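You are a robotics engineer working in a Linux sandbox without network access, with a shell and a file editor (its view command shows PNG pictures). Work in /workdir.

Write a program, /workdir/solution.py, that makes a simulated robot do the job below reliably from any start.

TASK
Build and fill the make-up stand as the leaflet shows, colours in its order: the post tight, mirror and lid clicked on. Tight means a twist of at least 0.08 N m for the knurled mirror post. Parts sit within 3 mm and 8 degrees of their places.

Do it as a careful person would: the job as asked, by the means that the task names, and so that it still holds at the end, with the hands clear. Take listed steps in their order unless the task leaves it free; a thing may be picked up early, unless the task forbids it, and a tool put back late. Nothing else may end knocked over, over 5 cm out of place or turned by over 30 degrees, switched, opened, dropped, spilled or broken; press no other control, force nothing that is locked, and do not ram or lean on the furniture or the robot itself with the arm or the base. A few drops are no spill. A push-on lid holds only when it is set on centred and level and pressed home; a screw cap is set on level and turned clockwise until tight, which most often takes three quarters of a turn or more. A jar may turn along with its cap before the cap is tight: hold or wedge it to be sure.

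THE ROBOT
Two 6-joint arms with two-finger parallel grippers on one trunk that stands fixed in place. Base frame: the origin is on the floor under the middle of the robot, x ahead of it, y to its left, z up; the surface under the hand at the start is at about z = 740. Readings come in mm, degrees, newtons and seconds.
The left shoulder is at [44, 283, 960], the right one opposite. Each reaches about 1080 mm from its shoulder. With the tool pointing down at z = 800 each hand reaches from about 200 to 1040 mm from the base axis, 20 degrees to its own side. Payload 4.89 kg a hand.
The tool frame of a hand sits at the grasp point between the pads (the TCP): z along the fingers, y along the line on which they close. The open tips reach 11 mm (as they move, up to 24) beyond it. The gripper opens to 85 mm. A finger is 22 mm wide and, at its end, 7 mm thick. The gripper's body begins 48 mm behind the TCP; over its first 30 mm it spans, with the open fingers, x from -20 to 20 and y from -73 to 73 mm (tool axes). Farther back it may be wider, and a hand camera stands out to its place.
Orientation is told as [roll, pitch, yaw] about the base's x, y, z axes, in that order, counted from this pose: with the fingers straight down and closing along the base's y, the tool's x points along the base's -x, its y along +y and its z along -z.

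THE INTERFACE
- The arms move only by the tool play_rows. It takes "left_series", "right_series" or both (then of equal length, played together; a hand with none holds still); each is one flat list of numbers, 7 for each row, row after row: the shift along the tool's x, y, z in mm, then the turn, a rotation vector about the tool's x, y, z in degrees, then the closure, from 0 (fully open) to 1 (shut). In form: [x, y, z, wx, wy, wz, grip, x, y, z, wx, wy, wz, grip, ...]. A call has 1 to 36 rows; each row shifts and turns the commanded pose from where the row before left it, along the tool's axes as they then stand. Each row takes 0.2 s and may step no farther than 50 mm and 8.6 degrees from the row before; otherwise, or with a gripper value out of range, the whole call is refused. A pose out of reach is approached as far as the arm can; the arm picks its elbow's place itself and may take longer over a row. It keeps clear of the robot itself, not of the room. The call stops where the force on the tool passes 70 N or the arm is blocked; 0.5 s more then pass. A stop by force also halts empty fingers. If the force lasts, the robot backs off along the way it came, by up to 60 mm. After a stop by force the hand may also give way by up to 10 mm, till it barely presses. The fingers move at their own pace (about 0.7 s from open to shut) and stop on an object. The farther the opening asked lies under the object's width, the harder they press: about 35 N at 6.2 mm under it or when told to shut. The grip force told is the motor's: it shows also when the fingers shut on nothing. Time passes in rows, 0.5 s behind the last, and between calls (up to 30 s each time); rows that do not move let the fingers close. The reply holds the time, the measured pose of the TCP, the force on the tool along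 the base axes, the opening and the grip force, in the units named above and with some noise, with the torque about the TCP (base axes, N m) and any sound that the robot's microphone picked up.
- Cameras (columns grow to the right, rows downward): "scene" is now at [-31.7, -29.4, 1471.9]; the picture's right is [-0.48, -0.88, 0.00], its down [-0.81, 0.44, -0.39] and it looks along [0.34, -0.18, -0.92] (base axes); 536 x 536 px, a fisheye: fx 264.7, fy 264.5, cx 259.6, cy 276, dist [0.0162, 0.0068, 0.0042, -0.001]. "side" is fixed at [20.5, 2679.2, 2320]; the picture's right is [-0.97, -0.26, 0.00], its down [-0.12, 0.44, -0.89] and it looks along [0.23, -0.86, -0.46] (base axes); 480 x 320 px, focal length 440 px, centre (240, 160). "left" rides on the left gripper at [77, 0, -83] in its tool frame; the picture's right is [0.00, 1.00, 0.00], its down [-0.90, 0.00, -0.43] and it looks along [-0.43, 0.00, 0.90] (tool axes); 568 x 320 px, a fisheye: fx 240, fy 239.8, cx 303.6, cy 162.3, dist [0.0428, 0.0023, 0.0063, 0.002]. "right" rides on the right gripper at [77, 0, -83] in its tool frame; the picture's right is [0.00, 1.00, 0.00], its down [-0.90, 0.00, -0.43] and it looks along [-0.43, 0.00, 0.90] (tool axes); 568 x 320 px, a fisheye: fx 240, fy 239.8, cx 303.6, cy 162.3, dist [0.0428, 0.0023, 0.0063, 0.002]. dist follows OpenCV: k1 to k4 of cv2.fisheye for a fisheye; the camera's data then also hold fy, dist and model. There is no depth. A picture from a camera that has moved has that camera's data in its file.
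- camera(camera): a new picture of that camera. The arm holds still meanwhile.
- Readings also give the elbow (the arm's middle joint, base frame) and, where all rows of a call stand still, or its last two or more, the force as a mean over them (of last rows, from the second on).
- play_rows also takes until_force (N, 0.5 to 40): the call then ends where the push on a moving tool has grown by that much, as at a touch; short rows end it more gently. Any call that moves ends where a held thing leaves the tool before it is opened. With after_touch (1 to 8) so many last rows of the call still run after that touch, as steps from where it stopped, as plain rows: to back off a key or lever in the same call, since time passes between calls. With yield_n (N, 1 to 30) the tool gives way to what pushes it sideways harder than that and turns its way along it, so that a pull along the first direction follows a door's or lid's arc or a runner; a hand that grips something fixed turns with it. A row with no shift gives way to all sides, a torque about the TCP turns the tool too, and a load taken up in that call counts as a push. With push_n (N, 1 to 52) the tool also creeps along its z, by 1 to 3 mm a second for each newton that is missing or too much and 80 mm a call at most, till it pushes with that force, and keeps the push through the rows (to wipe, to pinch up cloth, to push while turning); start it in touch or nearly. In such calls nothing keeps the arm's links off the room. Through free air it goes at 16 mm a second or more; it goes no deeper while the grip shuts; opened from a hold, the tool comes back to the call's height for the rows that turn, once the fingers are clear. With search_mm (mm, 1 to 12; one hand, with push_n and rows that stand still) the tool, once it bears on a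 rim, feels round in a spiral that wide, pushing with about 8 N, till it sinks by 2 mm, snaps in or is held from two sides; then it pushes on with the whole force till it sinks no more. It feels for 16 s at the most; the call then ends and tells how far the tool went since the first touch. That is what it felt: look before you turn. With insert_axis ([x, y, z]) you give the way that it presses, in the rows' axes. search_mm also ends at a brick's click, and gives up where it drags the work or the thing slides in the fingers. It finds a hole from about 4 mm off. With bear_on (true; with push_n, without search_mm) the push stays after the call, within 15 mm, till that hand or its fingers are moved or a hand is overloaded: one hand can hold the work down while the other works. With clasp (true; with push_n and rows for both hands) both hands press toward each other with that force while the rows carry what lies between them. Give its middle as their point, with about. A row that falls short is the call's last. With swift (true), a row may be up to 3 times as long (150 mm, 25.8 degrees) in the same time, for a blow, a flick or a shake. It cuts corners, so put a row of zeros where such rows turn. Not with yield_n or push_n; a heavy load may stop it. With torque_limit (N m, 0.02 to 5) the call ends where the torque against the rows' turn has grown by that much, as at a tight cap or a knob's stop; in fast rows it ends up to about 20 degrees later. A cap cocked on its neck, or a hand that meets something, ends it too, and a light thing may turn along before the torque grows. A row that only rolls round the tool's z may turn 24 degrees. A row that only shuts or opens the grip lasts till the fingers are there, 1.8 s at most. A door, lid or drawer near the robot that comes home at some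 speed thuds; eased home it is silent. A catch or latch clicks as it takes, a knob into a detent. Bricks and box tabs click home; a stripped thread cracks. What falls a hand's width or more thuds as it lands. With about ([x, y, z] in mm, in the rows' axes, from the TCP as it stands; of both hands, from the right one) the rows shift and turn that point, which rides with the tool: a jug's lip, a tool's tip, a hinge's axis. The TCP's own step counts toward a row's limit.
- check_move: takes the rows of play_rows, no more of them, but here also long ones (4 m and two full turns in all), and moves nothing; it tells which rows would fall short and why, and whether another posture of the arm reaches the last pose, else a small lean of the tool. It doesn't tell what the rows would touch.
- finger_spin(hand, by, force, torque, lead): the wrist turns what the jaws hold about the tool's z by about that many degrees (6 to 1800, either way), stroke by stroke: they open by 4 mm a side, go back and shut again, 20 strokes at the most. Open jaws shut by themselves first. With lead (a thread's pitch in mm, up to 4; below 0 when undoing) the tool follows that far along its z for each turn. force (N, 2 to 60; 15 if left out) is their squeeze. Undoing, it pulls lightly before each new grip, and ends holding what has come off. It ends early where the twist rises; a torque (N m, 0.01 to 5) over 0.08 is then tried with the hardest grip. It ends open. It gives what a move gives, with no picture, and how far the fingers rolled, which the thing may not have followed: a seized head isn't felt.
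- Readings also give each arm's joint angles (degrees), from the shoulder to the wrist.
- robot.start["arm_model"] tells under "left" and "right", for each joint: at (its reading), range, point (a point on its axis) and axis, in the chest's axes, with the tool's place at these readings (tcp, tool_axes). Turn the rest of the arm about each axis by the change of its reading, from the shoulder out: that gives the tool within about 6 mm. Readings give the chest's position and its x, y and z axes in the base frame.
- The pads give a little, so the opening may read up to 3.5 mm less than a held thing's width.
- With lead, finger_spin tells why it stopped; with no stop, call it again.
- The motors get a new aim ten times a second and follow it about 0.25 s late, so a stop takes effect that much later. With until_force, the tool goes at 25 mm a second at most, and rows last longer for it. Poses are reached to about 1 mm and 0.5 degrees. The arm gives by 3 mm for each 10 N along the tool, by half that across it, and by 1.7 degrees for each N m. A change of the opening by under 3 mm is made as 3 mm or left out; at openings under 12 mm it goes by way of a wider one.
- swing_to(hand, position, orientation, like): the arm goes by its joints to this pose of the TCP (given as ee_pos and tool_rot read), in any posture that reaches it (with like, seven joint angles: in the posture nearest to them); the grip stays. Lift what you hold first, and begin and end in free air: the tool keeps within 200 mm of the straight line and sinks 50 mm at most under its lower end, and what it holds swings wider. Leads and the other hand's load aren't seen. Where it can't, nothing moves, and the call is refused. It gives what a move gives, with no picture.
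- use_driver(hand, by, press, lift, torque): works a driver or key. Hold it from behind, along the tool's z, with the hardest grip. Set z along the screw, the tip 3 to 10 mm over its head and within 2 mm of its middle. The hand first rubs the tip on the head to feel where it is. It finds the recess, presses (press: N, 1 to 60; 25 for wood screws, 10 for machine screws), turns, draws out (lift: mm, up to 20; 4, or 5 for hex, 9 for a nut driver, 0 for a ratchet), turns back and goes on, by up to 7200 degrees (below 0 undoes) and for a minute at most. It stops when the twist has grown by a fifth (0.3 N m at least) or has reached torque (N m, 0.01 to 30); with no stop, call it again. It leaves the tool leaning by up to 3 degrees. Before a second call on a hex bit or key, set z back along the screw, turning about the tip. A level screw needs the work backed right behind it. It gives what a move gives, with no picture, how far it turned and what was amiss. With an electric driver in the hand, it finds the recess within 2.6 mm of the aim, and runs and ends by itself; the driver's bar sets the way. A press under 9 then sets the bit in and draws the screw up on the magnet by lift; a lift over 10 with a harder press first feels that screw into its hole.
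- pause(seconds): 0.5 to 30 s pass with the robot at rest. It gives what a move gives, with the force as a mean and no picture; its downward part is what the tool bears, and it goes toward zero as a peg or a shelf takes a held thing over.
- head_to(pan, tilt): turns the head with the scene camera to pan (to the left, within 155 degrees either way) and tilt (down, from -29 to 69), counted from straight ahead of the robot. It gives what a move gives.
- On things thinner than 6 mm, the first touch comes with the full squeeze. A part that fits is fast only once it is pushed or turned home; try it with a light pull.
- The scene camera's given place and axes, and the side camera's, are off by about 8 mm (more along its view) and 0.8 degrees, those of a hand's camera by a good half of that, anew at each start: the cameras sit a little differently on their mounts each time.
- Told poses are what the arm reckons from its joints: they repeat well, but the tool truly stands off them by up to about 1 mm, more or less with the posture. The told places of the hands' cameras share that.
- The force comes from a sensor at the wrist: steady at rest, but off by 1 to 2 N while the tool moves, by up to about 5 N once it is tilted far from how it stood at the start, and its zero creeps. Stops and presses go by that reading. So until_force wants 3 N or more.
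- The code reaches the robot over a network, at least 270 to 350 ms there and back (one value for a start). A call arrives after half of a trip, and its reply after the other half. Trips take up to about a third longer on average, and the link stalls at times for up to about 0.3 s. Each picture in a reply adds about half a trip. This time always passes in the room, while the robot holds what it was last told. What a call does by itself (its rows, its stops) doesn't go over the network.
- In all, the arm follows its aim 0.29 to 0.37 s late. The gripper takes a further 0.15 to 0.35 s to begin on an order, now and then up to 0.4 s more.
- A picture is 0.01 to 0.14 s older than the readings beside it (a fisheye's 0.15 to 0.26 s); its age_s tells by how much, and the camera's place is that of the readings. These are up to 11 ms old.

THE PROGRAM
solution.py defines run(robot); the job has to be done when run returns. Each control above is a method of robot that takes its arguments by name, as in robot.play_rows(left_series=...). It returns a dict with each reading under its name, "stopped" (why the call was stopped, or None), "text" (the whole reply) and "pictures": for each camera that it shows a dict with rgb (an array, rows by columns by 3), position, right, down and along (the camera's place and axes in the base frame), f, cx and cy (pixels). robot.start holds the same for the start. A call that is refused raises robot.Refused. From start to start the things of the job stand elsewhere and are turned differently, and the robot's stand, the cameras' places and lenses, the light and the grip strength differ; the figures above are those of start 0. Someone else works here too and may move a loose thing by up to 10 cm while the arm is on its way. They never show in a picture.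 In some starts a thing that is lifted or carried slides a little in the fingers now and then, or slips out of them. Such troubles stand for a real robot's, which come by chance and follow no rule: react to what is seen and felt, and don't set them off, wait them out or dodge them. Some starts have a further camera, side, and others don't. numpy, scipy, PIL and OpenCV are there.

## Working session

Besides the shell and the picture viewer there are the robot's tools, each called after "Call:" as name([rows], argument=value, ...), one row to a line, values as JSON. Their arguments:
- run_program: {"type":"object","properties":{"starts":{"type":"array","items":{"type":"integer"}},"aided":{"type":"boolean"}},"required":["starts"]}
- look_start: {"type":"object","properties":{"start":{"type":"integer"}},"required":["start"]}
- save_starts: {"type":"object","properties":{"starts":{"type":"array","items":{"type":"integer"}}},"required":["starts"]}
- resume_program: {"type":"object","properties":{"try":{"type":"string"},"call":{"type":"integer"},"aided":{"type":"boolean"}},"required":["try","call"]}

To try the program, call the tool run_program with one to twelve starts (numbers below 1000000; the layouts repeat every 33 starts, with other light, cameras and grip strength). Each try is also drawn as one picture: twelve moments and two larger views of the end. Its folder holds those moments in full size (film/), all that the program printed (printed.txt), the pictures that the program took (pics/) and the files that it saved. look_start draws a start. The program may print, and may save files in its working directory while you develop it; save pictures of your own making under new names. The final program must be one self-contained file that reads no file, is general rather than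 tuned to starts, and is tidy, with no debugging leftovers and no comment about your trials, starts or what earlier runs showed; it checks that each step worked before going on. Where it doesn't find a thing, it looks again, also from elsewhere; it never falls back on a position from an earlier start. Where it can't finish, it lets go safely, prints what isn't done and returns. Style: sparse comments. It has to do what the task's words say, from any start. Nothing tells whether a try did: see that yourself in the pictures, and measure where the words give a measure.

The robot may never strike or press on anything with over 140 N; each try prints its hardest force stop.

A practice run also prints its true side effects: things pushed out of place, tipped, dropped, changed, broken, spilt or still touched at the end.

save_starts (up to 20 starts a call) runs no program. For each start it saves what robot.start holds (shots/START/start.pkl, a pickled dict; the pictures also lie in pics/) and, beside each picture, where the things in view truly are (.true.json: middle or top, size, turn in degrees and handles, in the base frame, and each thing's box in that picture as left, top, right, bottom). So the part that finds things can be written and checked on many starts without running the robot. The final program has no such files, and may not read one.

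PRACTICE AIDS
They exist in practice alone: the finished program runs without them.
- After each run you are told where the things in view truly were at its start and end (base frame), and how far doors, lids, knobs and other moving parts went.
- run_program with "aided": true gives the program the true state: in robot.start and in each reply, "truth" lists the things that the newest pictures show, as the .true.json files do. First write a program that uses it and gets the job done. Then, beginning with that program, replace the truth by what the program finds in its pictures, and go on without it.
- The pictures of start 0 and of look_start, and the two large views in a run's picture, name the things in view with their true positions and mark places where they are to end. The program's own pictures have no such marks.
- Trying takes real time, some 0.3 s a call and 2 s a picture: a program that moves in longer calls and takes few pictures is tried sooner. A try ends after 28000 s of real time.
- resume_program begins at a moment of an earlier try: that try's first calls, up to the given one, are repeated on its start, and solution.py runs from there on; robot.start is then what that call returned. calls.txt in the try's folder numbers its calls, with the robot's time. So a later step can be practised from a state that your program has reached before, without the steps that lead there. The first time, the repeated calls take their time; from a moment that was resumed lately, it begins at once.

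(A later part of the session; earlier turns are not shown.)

```bash
cd /workdir; cat src/d_arm.py src/e_plan.py
```

```text
# ---------------------------------------------------------------- arms

LIMITS = np.array([(-170, 170), (-95, 112), (2, 164), (-66, 273), (16, 135), (-171, 171)])
SAG = 16  # room kept under a carried thing, which may slide down in the fingers


def tool_pose(position, yaw=0.0, pitch=0.0):
    return pose(position, rot(yaw * Z) @ rot(pitch * Y) @ DOWN)


def backwards(tools):
    """The way on which a hand comes and goes: as near to straight up as the pads allow."""
    return unit(Z - tools[..., :3, 1] * tools[..., 2, 1, None])


@functools.cache
def hand_points(width):
    """Points on the gripper, each with the radius that it stands for."""
    shape, tip = hand_shape(width), tip_reach(width)
    fine, coarse = shape.skin(4)[0], shape.skin(14)[0]
    fine, coarse = fine[fine[:, 2] > tip - 25], coarse[coarse[:, 2] <= tip - 25]
    return np.vstack([fine, coarse]), np.r_[np.zeros(len(fine)), np.minimum((tip - 25 - coarse[:, 2]) / 6 + 1, 7)]


class Arm:
    def __init__(self, robot, side, world):
        self.robot, self.side, self.world, self.reading = robot, side, world, robot.start
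        self.shoulder = np.array([60, 420 * SIDES[side], 960])
        self.aim, self.opening, self.mount = self.at, min(85.0, self.width), np.eye(4)
        self.rest = tool_pose((450, 520 * SIDES[side], 1050))
        self.held = self.grasp = self.other = None
        self.heard, self.barred = "", []

    @property
    def at(self):
        turn = Rotation.from_euler("xyz", self.reading[self.side + "_tool_rot"], degrees=True)
        return pose(self.reading[self.side + "_ee_pos"], turn.as_matrix() @ DOWN)

    @property
    def width(self):
        return float(np.clip(self.reading[self.side + "_width"], 0, 85))

    @property
    def hand(self):
        return Thing("hand", hand_shape(round(self.width)), self.at)

    @property
    def force(self):
        return np.array(self.reading[self.side + "_force"])

    def posture(self, tools):
        """Joint angles, the reach to spare, and points along the wrist and forearm."""
        s, wrist = SIDES[self.side], tools[:, :3, 3] - 242 * tools[:, :3, 2] - self.shoulder
        heading = np.arctan2(wrist[:, 1], wrist[:, 0]) + s * np.arcsin(np.minimum(134 / norm(wrist[:, :2]), 1))
        plane = rot(np.degrees(heading)[:, None] * Z)
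        local = np.swapaxes(plane, 1, 2) @ tools[:, :3, :3] @ np.array([[-1, 0, 0], [0, 0, -s], [0, -s, 0]])
        lean, roll = np.arctan2(s * local[:, 0, 1], s * local[:, 2, 1]), np.arctan2(s * local[:, 1, 0], -s * local[:, 1, 2])
        out, across = plane[:, :, 0], plane[:, :, 1]
        knuckle = wrist - 100 * (np.cos(lean)[:, None] * out - np.sin(lean)[:, None] * Z)
        x, z = (knuckle * out).sum(1), knuckle[:, 2]
        bend = np.arccos(np.clip((x * x + z * z - 425 ** 2 - 392 ** 2) / (2 * 425 * 392), -1, 1))
        lift = np.arctan2(x, z) - np.arctan2(392 * np.sin(bend), 425 + 392 * np.cos(bend))
        joints = np.degrees(np.c_[heading, lift, bend, lift + bend - lean, np.arccos(np.clip(local[:, 1, 1], -1, 1)), roll])
        end, elbow = x[:, None] * out + z[:, None] * Z, 425 * (np.sin(lift)[:, None] * out + np.cos(lift)[:, None] * Z)
        links = [wrist + 70 * tools[:, :3, 2], wrist, knuckle, knuckle + 30 * s * -across, (knuckle + end) / 2]
        links += [end + share * (elbow - end) for share in (0, 0.2, 0.4, 0.7)]
        spare = np.where(((joints > LIMITS[:, 0]) & (joints < LIMITS[:, 1])).all(1), 817 - np.hypot(x, z), -99)
        return joints, spare, np.stack(links, 1) + self.shoulder

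    def spare(self, tools):
        return self.posture(tools.reshape(-1, 4, 4))[1].reshape(tools.shape[:-2])

    def body(self, tools, width):
        points, radii = hand_points(round(width))
        links = self.posture(tools)[2]
        return np.hstack([apply(tools, points), links]), np.r_[radii, np.full(links.shape[1], 62.0)]

    def room(self, tools, width, things, **options):
        flat = tools.reshape(-1, 4, 4)
        rooms = [clearance(*self.body(flat[i:i + 200], width), things, **options) for i in range(0, len(flat), 200)]
        return np.concatenate(rooms or [[]]).reshape(tools.shape[:-2])

    def obstacles(self, *without):
        return self.world.scene(self.held, *without) + self.world.fixtures + [self.other.hand]

    def call(self, control, **arguments):
        try:
            self.reading = getattr(self.robot, control)(**arguments)
        except self.robot.Refused as refusal:
            self.aim = self.at
            raise Trouble(f"{control} was refused: {refusal}") from None
        if self.reading["stopped"] or control == "finger_spin" or "push_n" in arguments:
            self.aim = self.at
        self.heard += "".join(line for line in self.reading["text"].splitlines() if line.startswith("heard"))
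        if self.reading["stopped"] or "heard" in self.reading["text"] or control == "finger_spin" or "push_n" in arguments: log("  ", self.side, self.reading["time_s"], self.at[:3, 3], self.force, self.width, [l[:400] for l in self.reading["text"].split("\n") if not l.startswith(("left", "right", "chest", "head ", "time_s", "truth")) and "as much as was asked" not in l])  #D
        if self.held:
            self.held.at = self.at @ inv(self.grasp)
            if "left the tool" in (self.reading["stopped"] or "") or self.width < 1.5:
                thing, self.held = self.held, None
                thing.lose()
                raise Trouble(f"the {thing.name} slipped out of the fingers")
        return self.reading["stopped"]

    def play(self, tools, **options):
        """Runs through the poses, a row each, and tells whether it was stopped."""
        tools = through(self.aim, tools, 48, 8.4)
        for i in range(0, len(tools), 36):
            chunk = tools[i:i + 36]
            steps = inv(np.array([self.aim, *chunk[:-1]])) @ chunk
            rows = np.c_[steps[:, :3, 3], turn_of(steps[:, :3, :3]), np.full(len(steps), 1 - self.opening / 85)]
            self.aim = chunk[-1]
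            if self.call("play_rows", **{self.side + "_series": rows.ravel().tolist()}, **options):
                if "until_force" in options:
                    self.aim[:3, :3] = chunk[-1][:3, :3] if norm(turn_of(steps[0, :3, :3])) < 0.01 else self.aim[:3, :3]
                return True
        return False

    def go(self, tool, step=40, turn_step=8, **options):
        return self.play(between(self.aim, tool, step, turn_step), **options)

    def settle(self, tool):
        """Goes to a pose nearby, and makes up for what the hand falls short of it."""
        for target in range(3):
            miss = (tool - self.at)[:3, 3]
            log("  settle", miss, turn_of(tool[:3, :3] @ self.at[:3, :3].T))  #D
            if target and norm(miss * (1, 1, 0.6)) < 0.5 or self.go(
                    shifted(self.aim, 0.7 * miss) if target else tool, step=2, until_force=7):
                return

    def follow(self, tools):
        """Runs through poses in free air."""
        def miss():
            return norm((self.at - tools[-1])[:3, 3])
        stopped = self.play(np.concatenate([tools, tools[-1:]]))
        if not stopped and miss() > 1.6:
            stopped = self.play(tools[[-1, -1]])
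        if not stopped and 1.6 < miss() < 15:
            log("  resync", (self.at - tools[-1])[:3, 3])  #D
            self.aim = self.at
            stopped = self.go(tools[-1], step=3)
        if stopped or miss() > 4 or norm(turn_of(self.at[:3, :3].T @ tools[-1][:3, :3])) > 2.5:
            log("short", self.side, self.aim[:3, 3], self.at[:3, 3], self.reading["stopped"], self.reading["text"][-300:])  #D
            self.aim = self.at
            raise NoWay(f"the {self.side} arm fell short")

    def back_off(self, distance):
        self.follow(between(self.aim, self.within_reach(shifted(self.aim, distance * backwards(self.aim))), 8, 8))

    def grip(self, opening):
        self.opening = float(np.clip(opening, 0, 85))
        self.play(self.aim[None].copy())

    def release(self, opening):
        self.held = None
        self.grip(opening)

    def path_room(self, tools):
        room = self.room(tools, max(self.width, self.opening), self.obstacles())
        if self.held:
            points = apply(tools @ inv(self.grasp), self.held.shape.skin(5)[0])
            points = np.hstack([points, points - SAG * Z])
            room = np.minimum(room, clearance(points, np.zeros(points.shape[1]), self.obstacles()))
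        return room

    def sweep(self, start, end, spin):
        """Poses from start to end that turn about the vertical by spin, drawn in where they would be out of reach."""
        unspun = pose(end[:3, 3], rot(-spin * Z) @ end[:3, :3])
        count = max(len(between(start, unspun, 25 if self.held else 45, 5.5)), int(abs(spin) / 6) + 1)
        share = np.arange(1, count + 1)[:, None] / count
        tools = pose(start[:3, 3] + share * (unspun - start)[:3, 3],
                     rot(share * spin * Z) @ start[:3, :3] @ rot(share * turn_of(start[:3, :3].T @ unspun[:3, :3])))
        return np.concatenate([self.within_reach(tools[:-1]), tools[-1:]])

    def route(self, target):
        """The lowest clear way to a pose: up, across and down."""
        start = self.aim
        ends = self.path_room(np.array([start, target]))
        turn = turn_of(target[:3, :3] @ start[:3, :3].T)[2]
        for margin, rise in itertools.product((12, 4), (None, 0, 15, 30, 50, 75, 100, 140, 190)):
            corners = np.array([start, target])
            if rise is not None:
                corners = self.within_reach(shifted(corners, (corners[:, 2, 3].max() + rise - corners[:, 2, 3, None]) * Z))
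            for spin in (turn, turn - 360 * np.sign(turn)):
                up, down = (between(a, b, 22, 8)[:None if norm((a - b)[:3, 3]) > 0.1 else 0]
                            for a, b in ((start, corners[0]), (corners[1], target)))
                tools = np.concatenate([up, self.sweep(*corners, spin), down])
                joints, spare, _ = self.posture(np.concatenate([start[None], tools]))
                if spare[2:].min(initial=9) > 1 and np.abs(np.diff(joints[:, 5])).max() < 90:
                    dense = through(start, tools, 14, 8)
                    need = np.min([np.full(len(dense), margin)] + [
                        room - 1.5 + 0.3 * np.maximum(norm((dense - end)[:, :2, 3]) - 5, 0)
                        for room, end in zip(ends, (start, target))], 0)
                    if (self.path_room(dense) >= need).all():
                        return tools
                    break
        raise NoWay(f"the {self.side} arm finds no clear way")

    def within_reach(self, tools):
        inward = unit((self.shoulder - tools[..., :3, 3]) * (1, 1, 0))
        options = shifted(tools[..., None, :, :], np.arange(0, 160, 4)[:, None] * inward[..., None, :])
        return shifted(tools, 4 * np.argmax(self.spare(options) > 3, -1)[..., None] * inward)

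    def move(self, target):
        if not self.other.held:
            self.other.park()
        try:
            self.follow(self.route(target))
        except NoWay:
            self.barred.append(target)
            raise

    def park(self):
        if norm((self.aim - self.rest)[:3, 3]) > 20:
            self.follow(self.route(self.rest))

    def look(self):
        self.play(self.aim[None].copy())
        reply = self.robot.camera(camera=self.side)
        view = View(reply["pictures"][self.side], self.mount, self.at, self.width)
        keep(view, self, reply.get("truth"))  #D
        return view


# ---------------------------------------------------------------- planning

Grasp = collections.namedtuple("Grasp", "tool width cost")
Plan = collections.namedtuple("Plan", "cost arm grasp")
ENTER_GAP, LEAVE_GAP, STEEPEST = 14, 7, 77
MEETING = np.array([680, 0, 990])
AROUND = pose(axes=rot(np.arange(0, 360, 15)[:, None] * Z))


def grasps(width, points, pitches, bites, closings=(Y,), approach=-Z, cost=0.0):
    """The finger tips pass a point by the bite, the tool pitched about the line on which they close."""
    return [Grasp(pose(point, np.c_[np.cross(closing, approach), closing, approach] @ rot(pitch * Y))
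                  @ pose((0, 0, bite - tip_reach(width))), width, cost + (max(bites) - bite) / 8)
            for point, closing, bite in itertools.product(points, closings, bites)
            for pitch in sorted({*pitches, *(-p for p in pitches)})]


def divider_grasps(length):
    along = [x for x in (-54, -18, 18, 54) if abs(x) < length / 2]
    return (grasps(4, [(x, 0, 23) for x in along], (0, 15, 30), (9, 4), cost=1)
            + grasps(30, [(x, 0, 15) for x in along], (0, 20), (1,), (Z, -Z), Y, 2))


PITCHES = range(0, 136, 15)
GRASPS = {
    "base": grasps(7, [(x, FRAME_Y + y, 25) for x in COLUMNS for y in (-37.5, 37.5)], (0, 20, 40), (9, 3), (Y, -Y))
    + grasps(7, [(x, y, 25) for x in (-73.5, 73.5) for y in ROWS.values()], (0, 20, 40), (9, 3), (X, -X), cost=0.5),
    "rack": grasps(11, [at[:3, 3] + 3 * Z for name, at in RACK_PLACES.items() if "short" in name], (0,), (1.5,), (Y, -Y)),
    "long divider": grasps(4, [(0, 0, 18)], (0, 15, 30), (9, 6)) + divider_grasps(145),
    "short divider": divider_grasps(73),
    "post": grasps(17, [(0, 0, 42)], (0, 15, 30, 49, 60, 75, 98, 120), (10, 6, 3, 1)),
    "mirror": grasps(12, [(0, 0, 88)], (0, 15, 30, 45), (9,)) + grasps(18, [(0, 0, 6)], (0, 20), (7, 4), (X, -X), Y, 2),
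    "cup": grasps(48, [(0, 0, 66)], PITCHES, (10,)),
    "pot": grasps(48, [(0, 0, 36)], PITCHES, (10,)),
    "lid": grasps(18, [(0, 0, 19)], range(0, 91, 15), (6, 3, 1)) + grasps(48, [(0, 0, 7.5)], range(0, 181, 15), (5,), cost=2),
    "polish": grasps(16, [(0, 0, 56)], PITCHES, (10, 6, 3)),
    "lipstick": grasps(21, [(0, 0, 52)], PITCHES, (10, 5, 1))}


@functools.cache
def grasps_of(thing):
    listed = next(GRASPS[name] for name in GRASPS if thing.name.endswith(name))

    def clear(grasp):
        points, radii = hand_points(round(grasp.width + ENTER_GAP))
        return (thing.shape.distance(apply(grasp.tool, points)) - radii).min() > 0.9
    return list(filter(clear, listed))


def turns_of(thing):
    """The turns that leave a thing looking the same."""
    return AROUND[::{"base": 24, "rack": 24, "divider": 12, "mirror": 12}.get(kind(thing), 1)]


class Seat:
    """A place for a thing, on the table or on an anchor.

    The thing meets the anchor's rim at the height of the entry and, once it is in, bears at the height of the catch."""

    def __init__(self, offset, anchor=None, entry=0, catch=0):
        self.offset, self.anchor, self.entry, self.catch = offset, anchor, entry, catch

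    @property
    def at(self):
        return self.anchor.at @ self.offset if self.anchor else self.offset


def effort(arm, tools, steepest=STEEPEST):
    """A rating of tool poses by tilt, reach and twist of the wrist; infinite where the arm can't work."""
    flat = tools.reshape(-1, 4, 4)
    joints, spare, _ = arm.posture(flat)
    spare = np.minimum(spare, arm.spare(shifted(flat, 45 * Z)))
    tilt, wrist = angle(flat[:, :3, 2], -Z), np.abs(joints[:, 5])
    cost = tilt / 15 + np.maximum(tilt - 50, 0) / 5 + np.maximum(30 - spare, 0) / 15 + wrist / 300 + np.maximum(wrist - 140, 0) / 10
    for tool in arm.barred:
        cost += 5 * (norm((flat - tool)[:, :2, 3]) < 30) * (np.abs(flat - tool)[:, :3, :3].max((1, 2)) < 0.2)
    return np.where((spare > 5) & (tilt < steepest), cost, np.inf).reshape(tools.shape[:-2])


def hold_costs(arm, thing, at, grasp, gap, steepest=STEEPEST):
    """A rating of holding a thing at a pose, for each of its turns, with the room for the hand taken into account."""
    tools, others = at @ turns_of(thing) @ grasp.tool, arm.world.scene(thing) + arm.world.fixtures
    costs = effort(arm, tools, steepest)
    for rise, opening in ((0, 0), (0, gap), (15, gap), (40, gap)):
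        open_to = np.flatnonzero(costs < np.inf)
        room = arm.room(shifted(tools, rise * backwards(tools))[open_to], grasp.width + opening, others, table_factor=3)
        costs[open_to] += np.where(room > 0.4, 2 / np.clip(room, 0.4, 12), np.inf)
    return costs


def plan(arms, thing, start, goal, steepest=STEEPEST):
    """The best way for one arm to take a thing from one pose to another, or None."""
    turns, listed, options = turns_of(thing), grasps_of(thing), []
    tools = turns @ np.array([grasp.tool for grasp in listed])[:, None]
    for arm in arms:
        bounds = effort(arm, start @ tools).min(1) + effort(arm, goal @ tools, steepest).min(1)
        options += [(bound + grasp.cost + 1, arm, grasp) for bound, grasp in zip(bounds, listed)]
    best = Plan(np.inf, None, None)
    for bound, arm, grasp in sorted(options, key=lambda option: option[0]):
        if bound >= best.cost:
            break
        taking = hold_costs(arm, thing, start, grasp, ENTER_GAP)
        if taking.min() < best.cost:
            cost = grasp.cost + taking.min() + hold_costs(arm, thing, goal, grasp, LEAVE_GAP, steepest).min()
            if cost < best.cost:
                best = Plan(cost, arm, grasp._replace(tool=turns[taking.argmin()] @ grasp.tool))
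    return best if best.arm else None


def holds(arm, thing, at, gap, steepest=STEEPEST):
    """All ways in which an arm can hold a thing at a pose, the best first."""
    options = []
    for grasp in grasps_of(thing):
        costs = hold_costs(arm, thing, at, grasp, gap, steepest) + grasp.cost
        options += [Plan(costs[i], arm, grasp._replace(tool=turns_of(thing)[i] @ grasp.tool))
                    for i in np.argsort(costs)[:2] if costs[i] < np.inf]
    return sorted(options, key=lambda option: option.cost)


def plan_handover(giver, thing, goal, steepest):
    """How one arm takes a thing, where it holds it out, and how the other takes it over for the goal."""
    taker, turns, best = giver.other, turns_of(thing), (np.inf,)
    rolls = rot(np.array([(0, 0, yaw) for yaw in (0, -25, 25)]))[:, None] @ rot(np.arange(0, 360, 20)[:, None] * Y)
    for give, take in itertools.product(holds(giver, thing, thing.at, ENTER_GAP)[:12],
                                        holds(taker, thing, goal, LEAVE_GAP, steepest)[:30]):
        if give.cost + take.cost + 6 > best[0]:
            continue
        first, seconds = give.grasp.tool, turns[::1 + (len(turns) > 2)] @ take.grasp.tool
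        points, radii = hand_points(round(take.grasp.width + ENTER_GAP))
        shape = hand_shape(round(give.grasp.width + ENTER_GAP))
        for second in seconds[angle(seconds[:, :3, 2], first[:3, 2]) > 55]:
            room = (shape.distance(apply(inv(first) @ second, points)) - radii).min()
            if room < 3:
                continue
            apart = unit(first[:3, 2] - second[:3, 2]) * -SIDES[giver.side]
            aside = unit(np.cross(apart, (0.3, 0.5, 0.8)))
            axes = rolls.reshape(-1, 3, 3) @ np.array([aside, apart, np.cross(aside, apart)])
            meetings = pose(MEETING - axes @ thing.shape.centre, axes)
            costs = give.cost + take.cost + 12 / min(room, 20) + sum(
                effort(arm, meetings @ tool, 110) / 3 for arm, tool in ((giver, first), (taker, second)))
            if costs.min() < best[0]:
                best = costs.min(), give, meetings[costs.argmin()], take._replace(grasp=take.grasp._replace(tool=second))
    return best[1:]


def footprint_gaps(thing, poses, points):
    """How far the points lie from the outline of a thing at each of the poses."""
    local = apply(inv(poses), points)[..., :2] - thing.shape.centre[:2]
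    return norm(np.maximum(np.abs(local) - (thing.shape.high - thing.shape.low)[:2] / 2, 0))


def low_points(thing):
    points = apply(thing.at, thing.shape.skin(12)[0])
    return points[points[:, 2] < TABLE + 130]


def free_spots(world, thing, arms, keep_out=()):
    """Places on the table at which a thing can stand for one of the arms, the best first."""
    spots = np.stack(np.meshgrid(np.arange(560, 1000, 20), np.arange(-560, 561, 20), TABLE), -1).reshape(-1, 3)
    radius = (thing.shape.high - thing.shape.low)[:2].max() / 2
    taken = np.vstack([low_points(other) for other in [*world.scene(thing), *world.fixtures, *keep_out]])
    room = np.minimum(cKDTree(taken[:, :2]).query(spots[:, :2])[0], world.table.margin(spots)) - radius
    tools = np.stack([tool_pose(spots + 50 * Z, yaw, pitch) for yaw in (-45, 0, 45) for pitch in (0, -25)])
    costs = np.min([effort(arm, tools).min(0) for arm in arms], 0) + norm(spots - thing.centre) / 150
    costs += np.where(room > 12, 90 / np.clip(room, 12, 60), np.inf)
    while costs.min() < np.inf:
        spot = spots[costs.argmin()]
        costs[norm(spots - spot) < 50] = np.inf
        yield spot


def resting(thing, spot, yaw, tilt):
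    axes = rot(yaw * Z) @ rot(tilt * X)
    lowest = (thing.shape.skin(1.5)[0] @ axes[2]).min()
    return pose(spot - axes @ thing.shape.centre * (1, 1, 0) - lowest * Z, axes)


def best_site(world, arms, carrier, needs):
    """Where to slide the base or the rack so that the arms can work on it, and what stands in the way.

    Each need is a set of tool poses on the carrier and, for each arm, the price of serving it with that arm."""
    changes = np.stack(np.meshgrid(np.arange(-240, 61, 15), np.arange(-240, 241, 15),
                                   np.arange(-60, 61, 15) * (carrier is world.base)), -1).reshape(-1, 3)
    changes = np.unique(changes, axis=0)
    prices = norm(changes) / 12 + 6 * changes.any(1)
    others = [*world.scene(*world.group(carrier)), *world.fixtures]
    points = [low_points(other) for other in others]
    gaps_now = [footprint_gaps(carrier, carrier.at, part).min(initial=99) for part in points]
    tools, firsts = np.concatenate([need[0] for need in needs]), np.cumsum([0] + [len(need[0]) for need in needs[:-1]])
    best = np.inf, None, []
    for i in np.argsort(prices):
        if prices[i] >= best[0]:
            break
        site = pose(carrier.at[:3, 3] + (*changes[i, :2], 0), rot(changes[i, 2] * Z) @ carrier.at[:3, :3])
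        cost = prices[i] + np.min([np.minimum.reduceat(effort(arm, site @ tools), firsts) + [need[1][arm] for need in needs]
                                   for arm in arms], 0).sum()
        if cost < best[0]:
            way = between(carrier.at, site, 10, 4)
            blockers = [other for other, part, gap in zip(others, points, gaps_now)
                        if footprint_gaps(carrier, way, part).min(initial=99) < min(gap - 0.1, 10)]
            cost += sum(np.inf if other in (world.base, world.rack, *world.carrier, *world.fixtures) else 7 for other in blockers)
            if cost < best[0] and (not changes[i].any() or world.table.margin(apply(site, carrier.shape.skin(60)[0])).min() > 5
                                   and plan(arms, carrier, carrier.at, site)):
                best = cost, site, blockers
    log("site", carrier.name, round(best[0], 1), None if best[1] is None else ((best[1] - carrier.at)[:2, 3], round(yaw_of(best[1] @ inv(carrier.at)))), [b.name for b in best[2]])  #D
    if best[1] is None:
        raise Trouble(f"there is no place within reach for the {carrier.name}")
    return best[1:]
```

```bash
cd /workdir; cat src/c_find.py
```

```text
# ---------------------------------------------------------------- finding things

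# The tilts in which each kind of thing comes to rest; the first is that in which it is laid out.
RESTS = {"base": (0,), "rack": (0,), "divider": (0, 90, -90, 180), "post": (98, 0), "mirror": (0, 87, -87),
         "cup": (0, 90, 180), "pot": (0, 90, 180), "lid": (0, 180, 135), "polish": (0, 90), "lipstick": (0, 90, 180)}


def kind(thing):
    return thing.name.split()[-1]


def is_round(thing):
    return kind(thing) not in ("base", "rack", "divider", "mirror")


def unrolled(thing, at):
    """The same pose of a round thing, with its x axis level."""
    return at @ pose(axes=rot((np.degrees(np.arctan2(at[2, 1], at[2, 0])) - 90) * Z)) if is_round(thing) else at


def nearest_rest(thing, at):
    """The tilt of rest that is nearest to a pose, and the pose turned to it about the thing's middle."""
    at = unrolled(thing, at)
    tilt = min(RESTS[kind(thing)], key=lambda tilt: angle(rot(tilt * X)[2], at[2, :3]))
    up = at[:3, :3] @ rot(tilt * X)[2]
    axes = rot(unit(np.cross(up, Z)) * angle(up, Z)) @ at[:3, :3]
    return tilt, pose(apply(at, thing.shape.centre) - axes @ thing.shape.centre, axes)


def mismatch(thing, a, b):
    """How far apart two poses of a thing are, and by what angle."""
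    turn = angle(a[:3, 2], b[:3, 2])
    if not is_round(thing):
        turn = max(turn, 90 - abs(90 - angle(a[:3, 0], b[:3, 0])))
    return norm(apply(a, thing.shape.centre) - apply(b, thing.shape.centre)), turn


class Floor:
    """Heights of the table and of what stands on it."""
    CORNER, CELL = np.array([400, -800]), 2

    def __init__(self, things):
        self.heights = np.full((450, 800), TABLE)
        for thing in things:
            points = apply(thing.at, thing.shape.skin(1.5)[0])
            points = points[points[:, 2] < TABLE + 102]
            np.maximum.at(self.heights, self.cells(points), points[:, 2])
        self.heights = cv2.erode(self.heights, np.ones((2, 2)))

    def cells(self, points):
        index = np.clip((points[..., :2] - self.CORNER) // self.CELL, 0, np.array(self.heights.shape) - 1).astype(int)
        return index[..., 0], index[..., 1]

    def settle(self, points, poses):
        points = apply(poses, points)
        return shifted(poses, (self.heights[self.cells(points)] - points[..., 2]).max(-1)[..., None] * Z)


class Table:
    """The part of the table top on which things can stand."""
    BACK = 1110

    def __init__(self, views):
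        xs, ys = np.arange(400, 950, 5.0), np.arange(-900, 900, 5.0)
        cells = np.stack(np.meshgrid(xs, ys, TABLE, indexing="ij"), -1)[:, :, 0]
        votes, count = np.zeros(cells.shape[:2]), np.full(cells.shape[:2], 0.01)
        for view in views:
            pixels = view.project(cells)
            u, v = np.moveaxis(np.clip(np.rint(pixels), 0, view.limit).astype(int), -1, 0)
            rgb = view.sample(pixels)
            votes += (np.ptp(rgb, axis=-1) < 0.07) * np.minimum(rgb.min(-1), 1) ** 2 * ~view.hidden[v, u]
            count += ~view.hidden[v, u]

        def rise(profile):
            return np.convolve(np.pad(profile, 8, "edge"), np.repeat([1, -1], 8), "valid")[:-1]
        plain = votes / count
        self.front = xs[rise(plain[:, np.abs(ys) < 450].mean(1))[:60].argmax()]
        across = rise(plain[xs > self.front + 20].mean(0))
        self.right, self.left = ys[(across * (ys < -400)).argmax()], ys[(across * (ys > 400)).argmin()]

    def margin(self, points):
        x, y = points[..., 0], points[..., 1]
        return np.min([x - self.front, self.BACK - x, y - self.right, self.left - y], 0)


@functools.cache
def probes(shape):
    """Points on a shape and points just clear of it, and for a set of viewing directions how much each one tells."""
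    points, normals = shape.uncut.skin(1.5)
    inner, outer = RANDOM.choice(len(points), (2, 160))
    halo = points[outer] + (3 + shape.size / 15) * normals[outer]
    directions, shares, rims = unit(RANDOM.normal(size=(300, 3))), [], []
    for direction in directions:
        eye = shape.centre + 300 * direction
        depths = [shape.uncut.cast(eye, unit(spots - eye))[0] for spots in (points[inner], halo, (halo + points[outer]) / 2)]
        shares.append(np.maximum(normals[inner] @ direction, 0) * (depths[0] > norm(points[inner] - eye) - 1))
        rim = np.isinf(depths[1:]).all(0)
        rims.append(rim * shares[-1].sum() / (rim.sum() + 5))
    return points[inner], halo, directions, np.array(shares), np.array(rims)


class Evidence:
    """Judges poses of a shape by where the pictures show its colours and the known things don't account for them."""

    def __init__(self, shape, views, others):
        self.shape, self.views = shape, views
        self.points, self.halo, self.directions, self.shares, self.rims = probes(shape)
        self.colours, self.layer = np.unique(shape.colour_at(self.points), return_inverse=True)
        self.votes, self.depths = zip(*[self.weigh(view, others) for view in views])

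    def weigh(self, view, others):
        """Per colour, how each pixel speaks for it, from -1 to 1; and how far off the known things are."""
        grid = view.grid(3)
        depth, _, colour, _ = cast(others, view.eye, view.rays(grid.reshape(-1, 2)))
        depth, colour = (cv2.resize(a.reshape(grid.shape[:2]).astype(np.float32), None, fx=3, fy=3, interpolation=0)[
            :view.limit[1] + 1, :view.limit[0] + 1] for a in (depth, colour))
        known = np.max([cv2.dilate((colour == c).astype(np.uint8), np.ones((5, 5))) * view.likeness[int(c)]
                        for c in np.unique(colour)], 0)
        votes = np.clip((view.likeness[self.colours] - np.maximum(known, 135).astype(np.float32)) / 120, -1, 1) * ~view.hidden
        return np.concatenate([votes, -np.maximum(votes.max(0), 0)[None]]), cv2.dilate(depth, np.ones((3, 3)))

    def centres(self, poses):
        return apply(poses, self.shape.centre[None])[:, 0]

    def score(self, poses, n=160):
        total, weight = np.zeros(len(poses)), np.full(len(poses), n / 40)
        inner, outer = apply(poses, self.points[:n]), apply(poses, self.halo[:n])
        for view, votes, depth in zip(self.views, self.votes, self.depths):
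            side = (((view.eye - self.centres(poses))[:, None] @ poses[:, :3, :3])[:, 0] @ self.directions.T).argmax(1)
            for places, layer, share in ((inner, self.layer, self.shares[side, :n]), (outer, [-1] * n, self.rims[side, :n])):
                i, j = np.nonzero(share)
                u, v = np.clip(np.rint(view.project(places[i, j])), 0, view.limit).astype(int).T
                clear = (depth[v, u] > norm(places[i, j] - view.eye) - 5) | (places is outer)
                total += np.bincount(i, votes[np.take(layer, j), v, u] * share[i, j] * clear, len(poses))
                weight += np.bincount(i, share[i, j] * (1 - 0.85 * view.hidden[v, u]), len(poses)) * (places is inner)
        return total / weight

    def distinct(self, poses, scores, count):
        found = []
        for i in np.argsort(-scores)[:300]:
            spread = apply(poses[i], self.points)
            if len(found) < count and all(self.shape.uncut.distance(apply(inv(at), spread)).max() > 4 for _, at in found):
                found.append((scores[i], poses[i]))
        return found


def search(evidence, floor, tilts, allowed, tumbled):
    """Likely poses of a thing that rests on the floor, judged by colour alone."""
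    shape, seeds = evidence.shape, []
    feet = shape.uncut.skin(shape.size / 7)[0]

    def score(poses, n=160):
        return evidence.score(poses, n) - ~allowed(evidence.centres(poses), 10)

    def leaders(poses, scores, number):
        order = np.argsort(-scores)[:4 * number]
        centres = evidence.centres(poses[order])
        rivals = np.tril(norm(centres[:, None] - centres) < shape.size, -1).sum(1)
        return order[np.argsort(0.25 * rivals / number - scores[order])[:number]]

    for view, votes in zip(evidence.views, evidence.votes):
        c, v, u = np.nonzero([cv2.blur(vote, (3, 3)) > 0.25 for vote in votes[:-1]])
        rays = view.rays(np.c_[u, v])
        spots = view.eye + rays * ((TABLE + 20 - view.eye[2]) / np.minimum(rays[:, 2], -1e-3))[:, None]
        keep = allowed(spots, 40) & (TINTS[evidence.colours[c]].min(1) < 0.7)
        if not keep.any():
            continue
        _, cell, crowd = np.unique(spots[keep, :2] // (2 * shape.size), axis=0, return_inverse=True, return_counts=True)
        chance = np.minimum(crowd, 30)[cell] / crowd[cell]
        pick = RANDOM.choice(np.flatnonzero(keep), (9000 if tumbled else 2400) // len(evidence.views), p=chance / chance.sum())
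        anchors = evidence.points[(RANDOM.random((len(pick), len(evidence.layer))) * (evidence.layer == c[pick, None])).argmax(1)]
        axes = rot(RANDOM.uniform(0, 360, (len(pick), 1)) * Z) @ rot(RANDOM.choice(tilts, (len(pick), 1)) * X)
        axes = axes @ rot(RANDOM.normal(0, 25, (len(pick), 3)) * RANDOM.integers(0, 1 + tumbled, (len(pick), 1)))
        poses, offsets = pose((0, 0, 0), axes), (axes @ anchors[..., None])[..., 0]
        for _ in range(2 + tumbled):
            height = floor.settle(feet, poses)[:, 2, 3] + offsets[:, 2]
            poses = pose(view.eye + rays[pick] * ((height - view.eye[2]) / rays[pick, 2])[:, None] - offsets, axes)
        seeds.append(floor.settle(feet, poses))
    if not seeds:
        return []
    poses = np.concatenate(seeds)
    poses = poses[leaders(poses, score(poses, 40), len(poses) // 12)]
    scores = score(poses)
    for size, keep in zip(np.geomspace(1, 0.15, 11), np.array([40, 30, 20, 20, 12, 12, 12, 8, 8, 8, 8]) * (1 + 4 * tumbled)):
        best = leaders(poses, scores, keep)
        poses, scores = poses[best], scores[best]
        tries = np.repeat(poses, 5, 0)
        tipping = 0.6 * tumbled * RANDOM.integers(0, 2, (len(tries), 1)) * (X + Y)
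        axes = rot(RANDOM.normal(0, 18 * size, (len(tries), 3)) * (tipping + Z)) @ tries[:, :3, :3]
        moves = RANDOM.normal(0, size * (4 + shape.size / 12), (len(tries), 3))
        tries = floor.settle(feet, pose(evidence.centres(tries) + moves - axes @ shape.centre, axes))
        gains = score(tries).reshape(-1, 5)
        better = gains.max(1) > scores
        poses[better] = tries.reshape(-1, 5, 4, 4)[np.arange(len(poses)), gains.argmax(1)][better]
        scores = np.maximum(scores, gains.max(1))
    return evidence.distinct(poses, scores, 4 + 2 * tumbled)


RACK_PLACES = {"long divider": standing(0, 65, 0, 8), "first short divider": standing(-40, 20, 0, 8),
               "second short divider": standing(-40, -25, 0, 8), "third short divider": standing(-40, -68, 0, 8),
               "mirror": standing(55, -30, 90, 8)}


class World:
    """What is known of the things. A thing that sits in the rack or the base moves with it."""

    def __init__(self):
        self.table, self.fixtures = None, []
        names = [name for name in SHAPES if name != "short divider"] + [n for n in RACK_PLACES if "short" in n]
        self.things = {name: Thing(name, SHAPES["short divider" if "short" in name else name]) for name in names}
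        self.base, self.rack = self.things["base"], self.things["rack"]
        self.carrier = {self.things[name]: self.rack for name in RACK_PLACES}

    def scene(self, *without):
        return [thing for thing in self.things.values() if thing.at is not None and thing not in without]

    def group(self, thing):
        return [thing] + [rider for rider, carrier in self.carrier.items() if carrier is thing]

    def put(self, thing, at):
        for rider in self.group(thing)[1:]:
            rider.at = at @ (RACK_PLACES[rider.name] if rider.at is None else inv(thing.at) @ rider.at)
        thing.at = at

    def freedom(self, thing, slack=FLAT):
        return self.group(thing), pose(thing.centre), slack

    def refine(self, thing, views, slack=FLAT, reaches=(6, 4, 2, 2)):
        fit(views, self.scene(), [self.freedom(thing, slack)], reaches)
        return support(views, self.scene(), self.group(thing))

    def evidence(self, thing, views):
        return Evidence(thing.shape, views, self.scene(*self.group(thing)) + self.fixtures)

    def colour_score(self, thing, views):
        return self.evidence(thing, views).score(thing.at[None])[0]

    def check_mouth(self, thing, views):
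        """Turns the idea of the cup or the pot end for end if its dark inside shows at the other end."""
        if kind(thing) not in ("cup", "pot"):
            return
        points, normals = thing.shape.uncut.skin(4)
        ends, verdict = np.rint(normals[:, 2]) * (norm(points[:, :2]) < 18), 0
        for view in views:
            places, rays = apply(thing.at, points), unit(apply(thing.at, points) - view.eye)
            facing = -(rays * (normals @ thing.at[:3, :3].T)).sum(1)
            seen = (facing > 0.3) & view.inside(view.project(places))
            seen &= cast(self.scene(thing) + [view.hand], view.eye, rays)[0] > norm(places - view.eye)
            light = view.sample(view.project(places)).max(1) + 0.02
            end, wall = seen & (ends != 0), seen & (normals[:, 2] == 0)
            if end.sum() > 25 and wall.sum() > 10:
                ratio = np.percentile(light[end], 20) / np.median(light[wall])
                verdict += (facing * ends)[end].mean() * np.clip(ratio - 0.58, -0.4, 0.4)
                log("  mouth", ends[end].mean(), round(facing[end].mean(), 2), round(ratio, 2))  #D
        if verdict > 0.05:
            thing.at = thing.at @ pose(2 * thing.shape.centre, rot(180 * X))

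    def locate(self, thing, views, near=None, tumbled=False, guesses=()):
        """Searches the pictures for a thing and gives how well its best pose suits them, from 0 to 1."""
        def allowed(places, slack):
            return (self.table.margin(places) > -slack) & (near is None or norm(places[:, :2] - near[0][:2]) < near[1] + slack)

        def rate(at, slack, bonus=0.0):
            self.put(thing, at)
            edges = self.refine(thing, views, slack, (12, 8, 5, 3, 2) if thing in (self.base, self.rack) else (6, 4, 2, 2))
            colours = evidence.score(thing.at[None])[0]
            bonus -= tumbled * 0.03 * np.clip(abs(clearance(apply(thing.at, skin)[None], 0 * skin[:, 0], others)[0]) - 1, 0, 8)
            log("   rate", round(edges, 2), round(colours, 2), round(bonus, 2), thing.centre.round(), round(angle(thing.at[:3, 2], Z)))  #D
            rated.append((edges * np.clip(0.6 + 2 * colours, 0, 1) + 0.3 * colours + bonus, thing.at))

        before, rated, tilts = thing.at, [], RESTS[kind(thing)]
        if not tumbled:
            tilts = tilts[:1] if before is None else [nearest_rest(thing, before)[0]]
        others, skin = self.scene(*self.group(thing)), thing.shape.skin(2)[0]
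        evidence, floor = self.evidence(thing, views), Floor(others if tumbled else [])
        found = search(evidence, floor, tilts, allowed, tumbled)
        found = [at for score, at in found if score > 0.6 * found[0][0] > 0]
        if thing in (self.base, self.rack):
            found = [at @ pose(axes=rot(turn * Z)) for i, at in enumerate(found)
                     if all(norm(at[:3, 3] - other[:3, 3]) > 60 for other in found[:i])
                     for turn in range(0, 360, 90 if thing is self.rack else 180)]
        for at in found:
            rate(at, FREE if tumbled else FLAT)
            if tumbled:
                level = floor.settle(skin, nearest_rest(thing, thing.at)[1][None])[0]
                if np.all(np.less(mismatch(thing, level, thing.at), (6, 15))):
                    rate(level, FLAT, 0.08)
        for at in guesses:
            rate(at, SETTLED, 0.08)
        rating, at = max(rated, key=lambda pair: pair[0], default=(0, before))
        if at is not None:
            self.put(thing, unrolled(thing, at))
        if tumbled:
            self.check_mouth(thing, views)
        log("locate", thing.name, round(rating, 2), None if at is None else (thing.centre.round(), round(angle(thing.at[:3, 2], Z))))  #D
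        return rating

    def locate_in_hand(self, thing, view):
        """Finds how a held thing has slid and swung between the pads."""
        tool, before, rated = view.hand.at, thing.at, []
        pads = tool @ pose(12 * Z)
        if kind(thing) == "divider":
            return fit([view], self.scene(), [([thing], pads, (0.1, 1.5, 0.1, 0.1, 0.1, 0.3))], (3, 2))
        sinking = [unit(down * (1, 0, 1)) for down in (-pads[2, :3], -(thing.taken_from @ inv(before) @ pads)[2, :3])]
        slide, way, swing = (a.ravel() for a in np.meshgrid(np.arange(-9, 31, 1.5), (0, 1), np.arange(-75, 76, 3)))
        poses = pads @ pose(slide[:, None] * np.array(sinking)[way], rot(swing[:, None] * Y)) @ inv(pads) @ before
        evidence, doubt = self.evidence(thing, [view]), 0.002 * (np.abs(slide) + np.abs(swing)) + 0.04 * (swing != 0) + 0.06 * (slide < 0)
        scores = evidence.score(poses) - doubt
        chosen = [*np.flatnonzero((swing == 0) & (way == 0) & (slide % 3 == 0)), *np.argsort(-scores)[:30:3]]
        for i in chosen:
            thing.at = poses[i]
            fit([view], self.scene(), [([thing], pads, IN_HAND)], (3, 2))
            edges = support([view], self.scene(), [thing])
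            rated.append((edges + 0.2 * scores[i] - doubt[i] + 0.05 * (slide[i] == swing[i] == 0), thing.at, i))
        _, thing.at, i = max(rated, key=lambda entry: entry[0])
        log("  in hand", round(_, 2), "slide", slide[i], "swing", swing[i], "unslid", round(rated[3][0], 2), round(scores[i], 2), (inv(pads) @ thing.at @ inv(before) @ pads)[:3, 3], turn_of((inv(pads) @ thing.at @ inv(before) @ pads)[:3, :3]))  #D

    def calibrate(self, views, reaches):
        mounts = list({id(view.mount): view.mount for view in views}.values())
        fit(views, self.scene(), [self.freedom(t) for t in self.scene(*self.carrier)], reaches, mounts)

    def read_leaflet(self, views):
        """Reads the colour order of both rows off the leaflet's plan, and notes where the leaflet stands."""
        places = np.stack(np.meshgrid(np.arange(930, 1200, 6), np.arange(-500, 400, 6), TABLE), -1).reshape(-1, 3)
        poses = pose(places, rot(-90 * Z) @ rot(60 * X))
        marks = [(x, y, 0) for x in (-56, -30, 0, 30, 56) for y in (20, 47, 74)]
        marks += [(x, y, 0) for x in (-70, 70) for y in (25, 47, 70)] + [(x, y, 0) for x in (-40, 0, 40) for y in (6, 88)]
        marks, brown, count = apply(poses, marks), 0, 0.5
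        for view in views:
            u, v = np.moveaxis(np.clip(np.rint(view.project(marks)), 0, view.limit).astype(int), -1, 0)
            count = count + ~view.hidden[v, u]
            brown = brown + np.clip(view.image[..., 0] - view.image[..., 2], 0, 0.3)[v, u] * ~view.hidden[v, u]
        contrast = (brown / count) @ np.repeat([1 / 15, -1 / 12], [15, 12])
        plan, orders = Thing("plan", PLAN, poses[contrast.argmax()]), {}
        fit(views, self.scene() + [plan], [([plan], pose(plan.centre), (20, 20, 2, 0.1, 1, 5))], (6, 4, 2, 2))
        log("leaflet", contrast.max(), plan.at[:3, 3].round(), round(yaw_of(plan.at)), support(views, self.scene() + [plan], [plan]))  #D
        for row, y in ROWS.items():
            spots = apply(plan.at, [(PLAN_SCALE * x, 47 + PLAN_SCALE * y, 0) for x in COLUMNS])
            seen = np.log([view.sample(view.project(spots)).clip(0) + 0.1 for view in views])
            misfit = {order: (seen - np.log(np.array([PALETTE[hue] for hue in order]) + 0.1)).std(1).mean(1).min()
                      for order in itertools.permutations(HUES)}
            orders[row] = min(misfit, key=misfit.get)
            log("leaflet", row, orders[row], np.sort(list(misfit.values()))[:2].round(2))  #D
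            if misfit[orders[row]] > 0.25:
                raise Trouble("the leaflet can't be read")
        self.fixtures = [Thing("leaflet", LEAFLET, plan.at), Thing("carton", CARTON, standing(Table.BACK + 5, 0))]
        return orders
```

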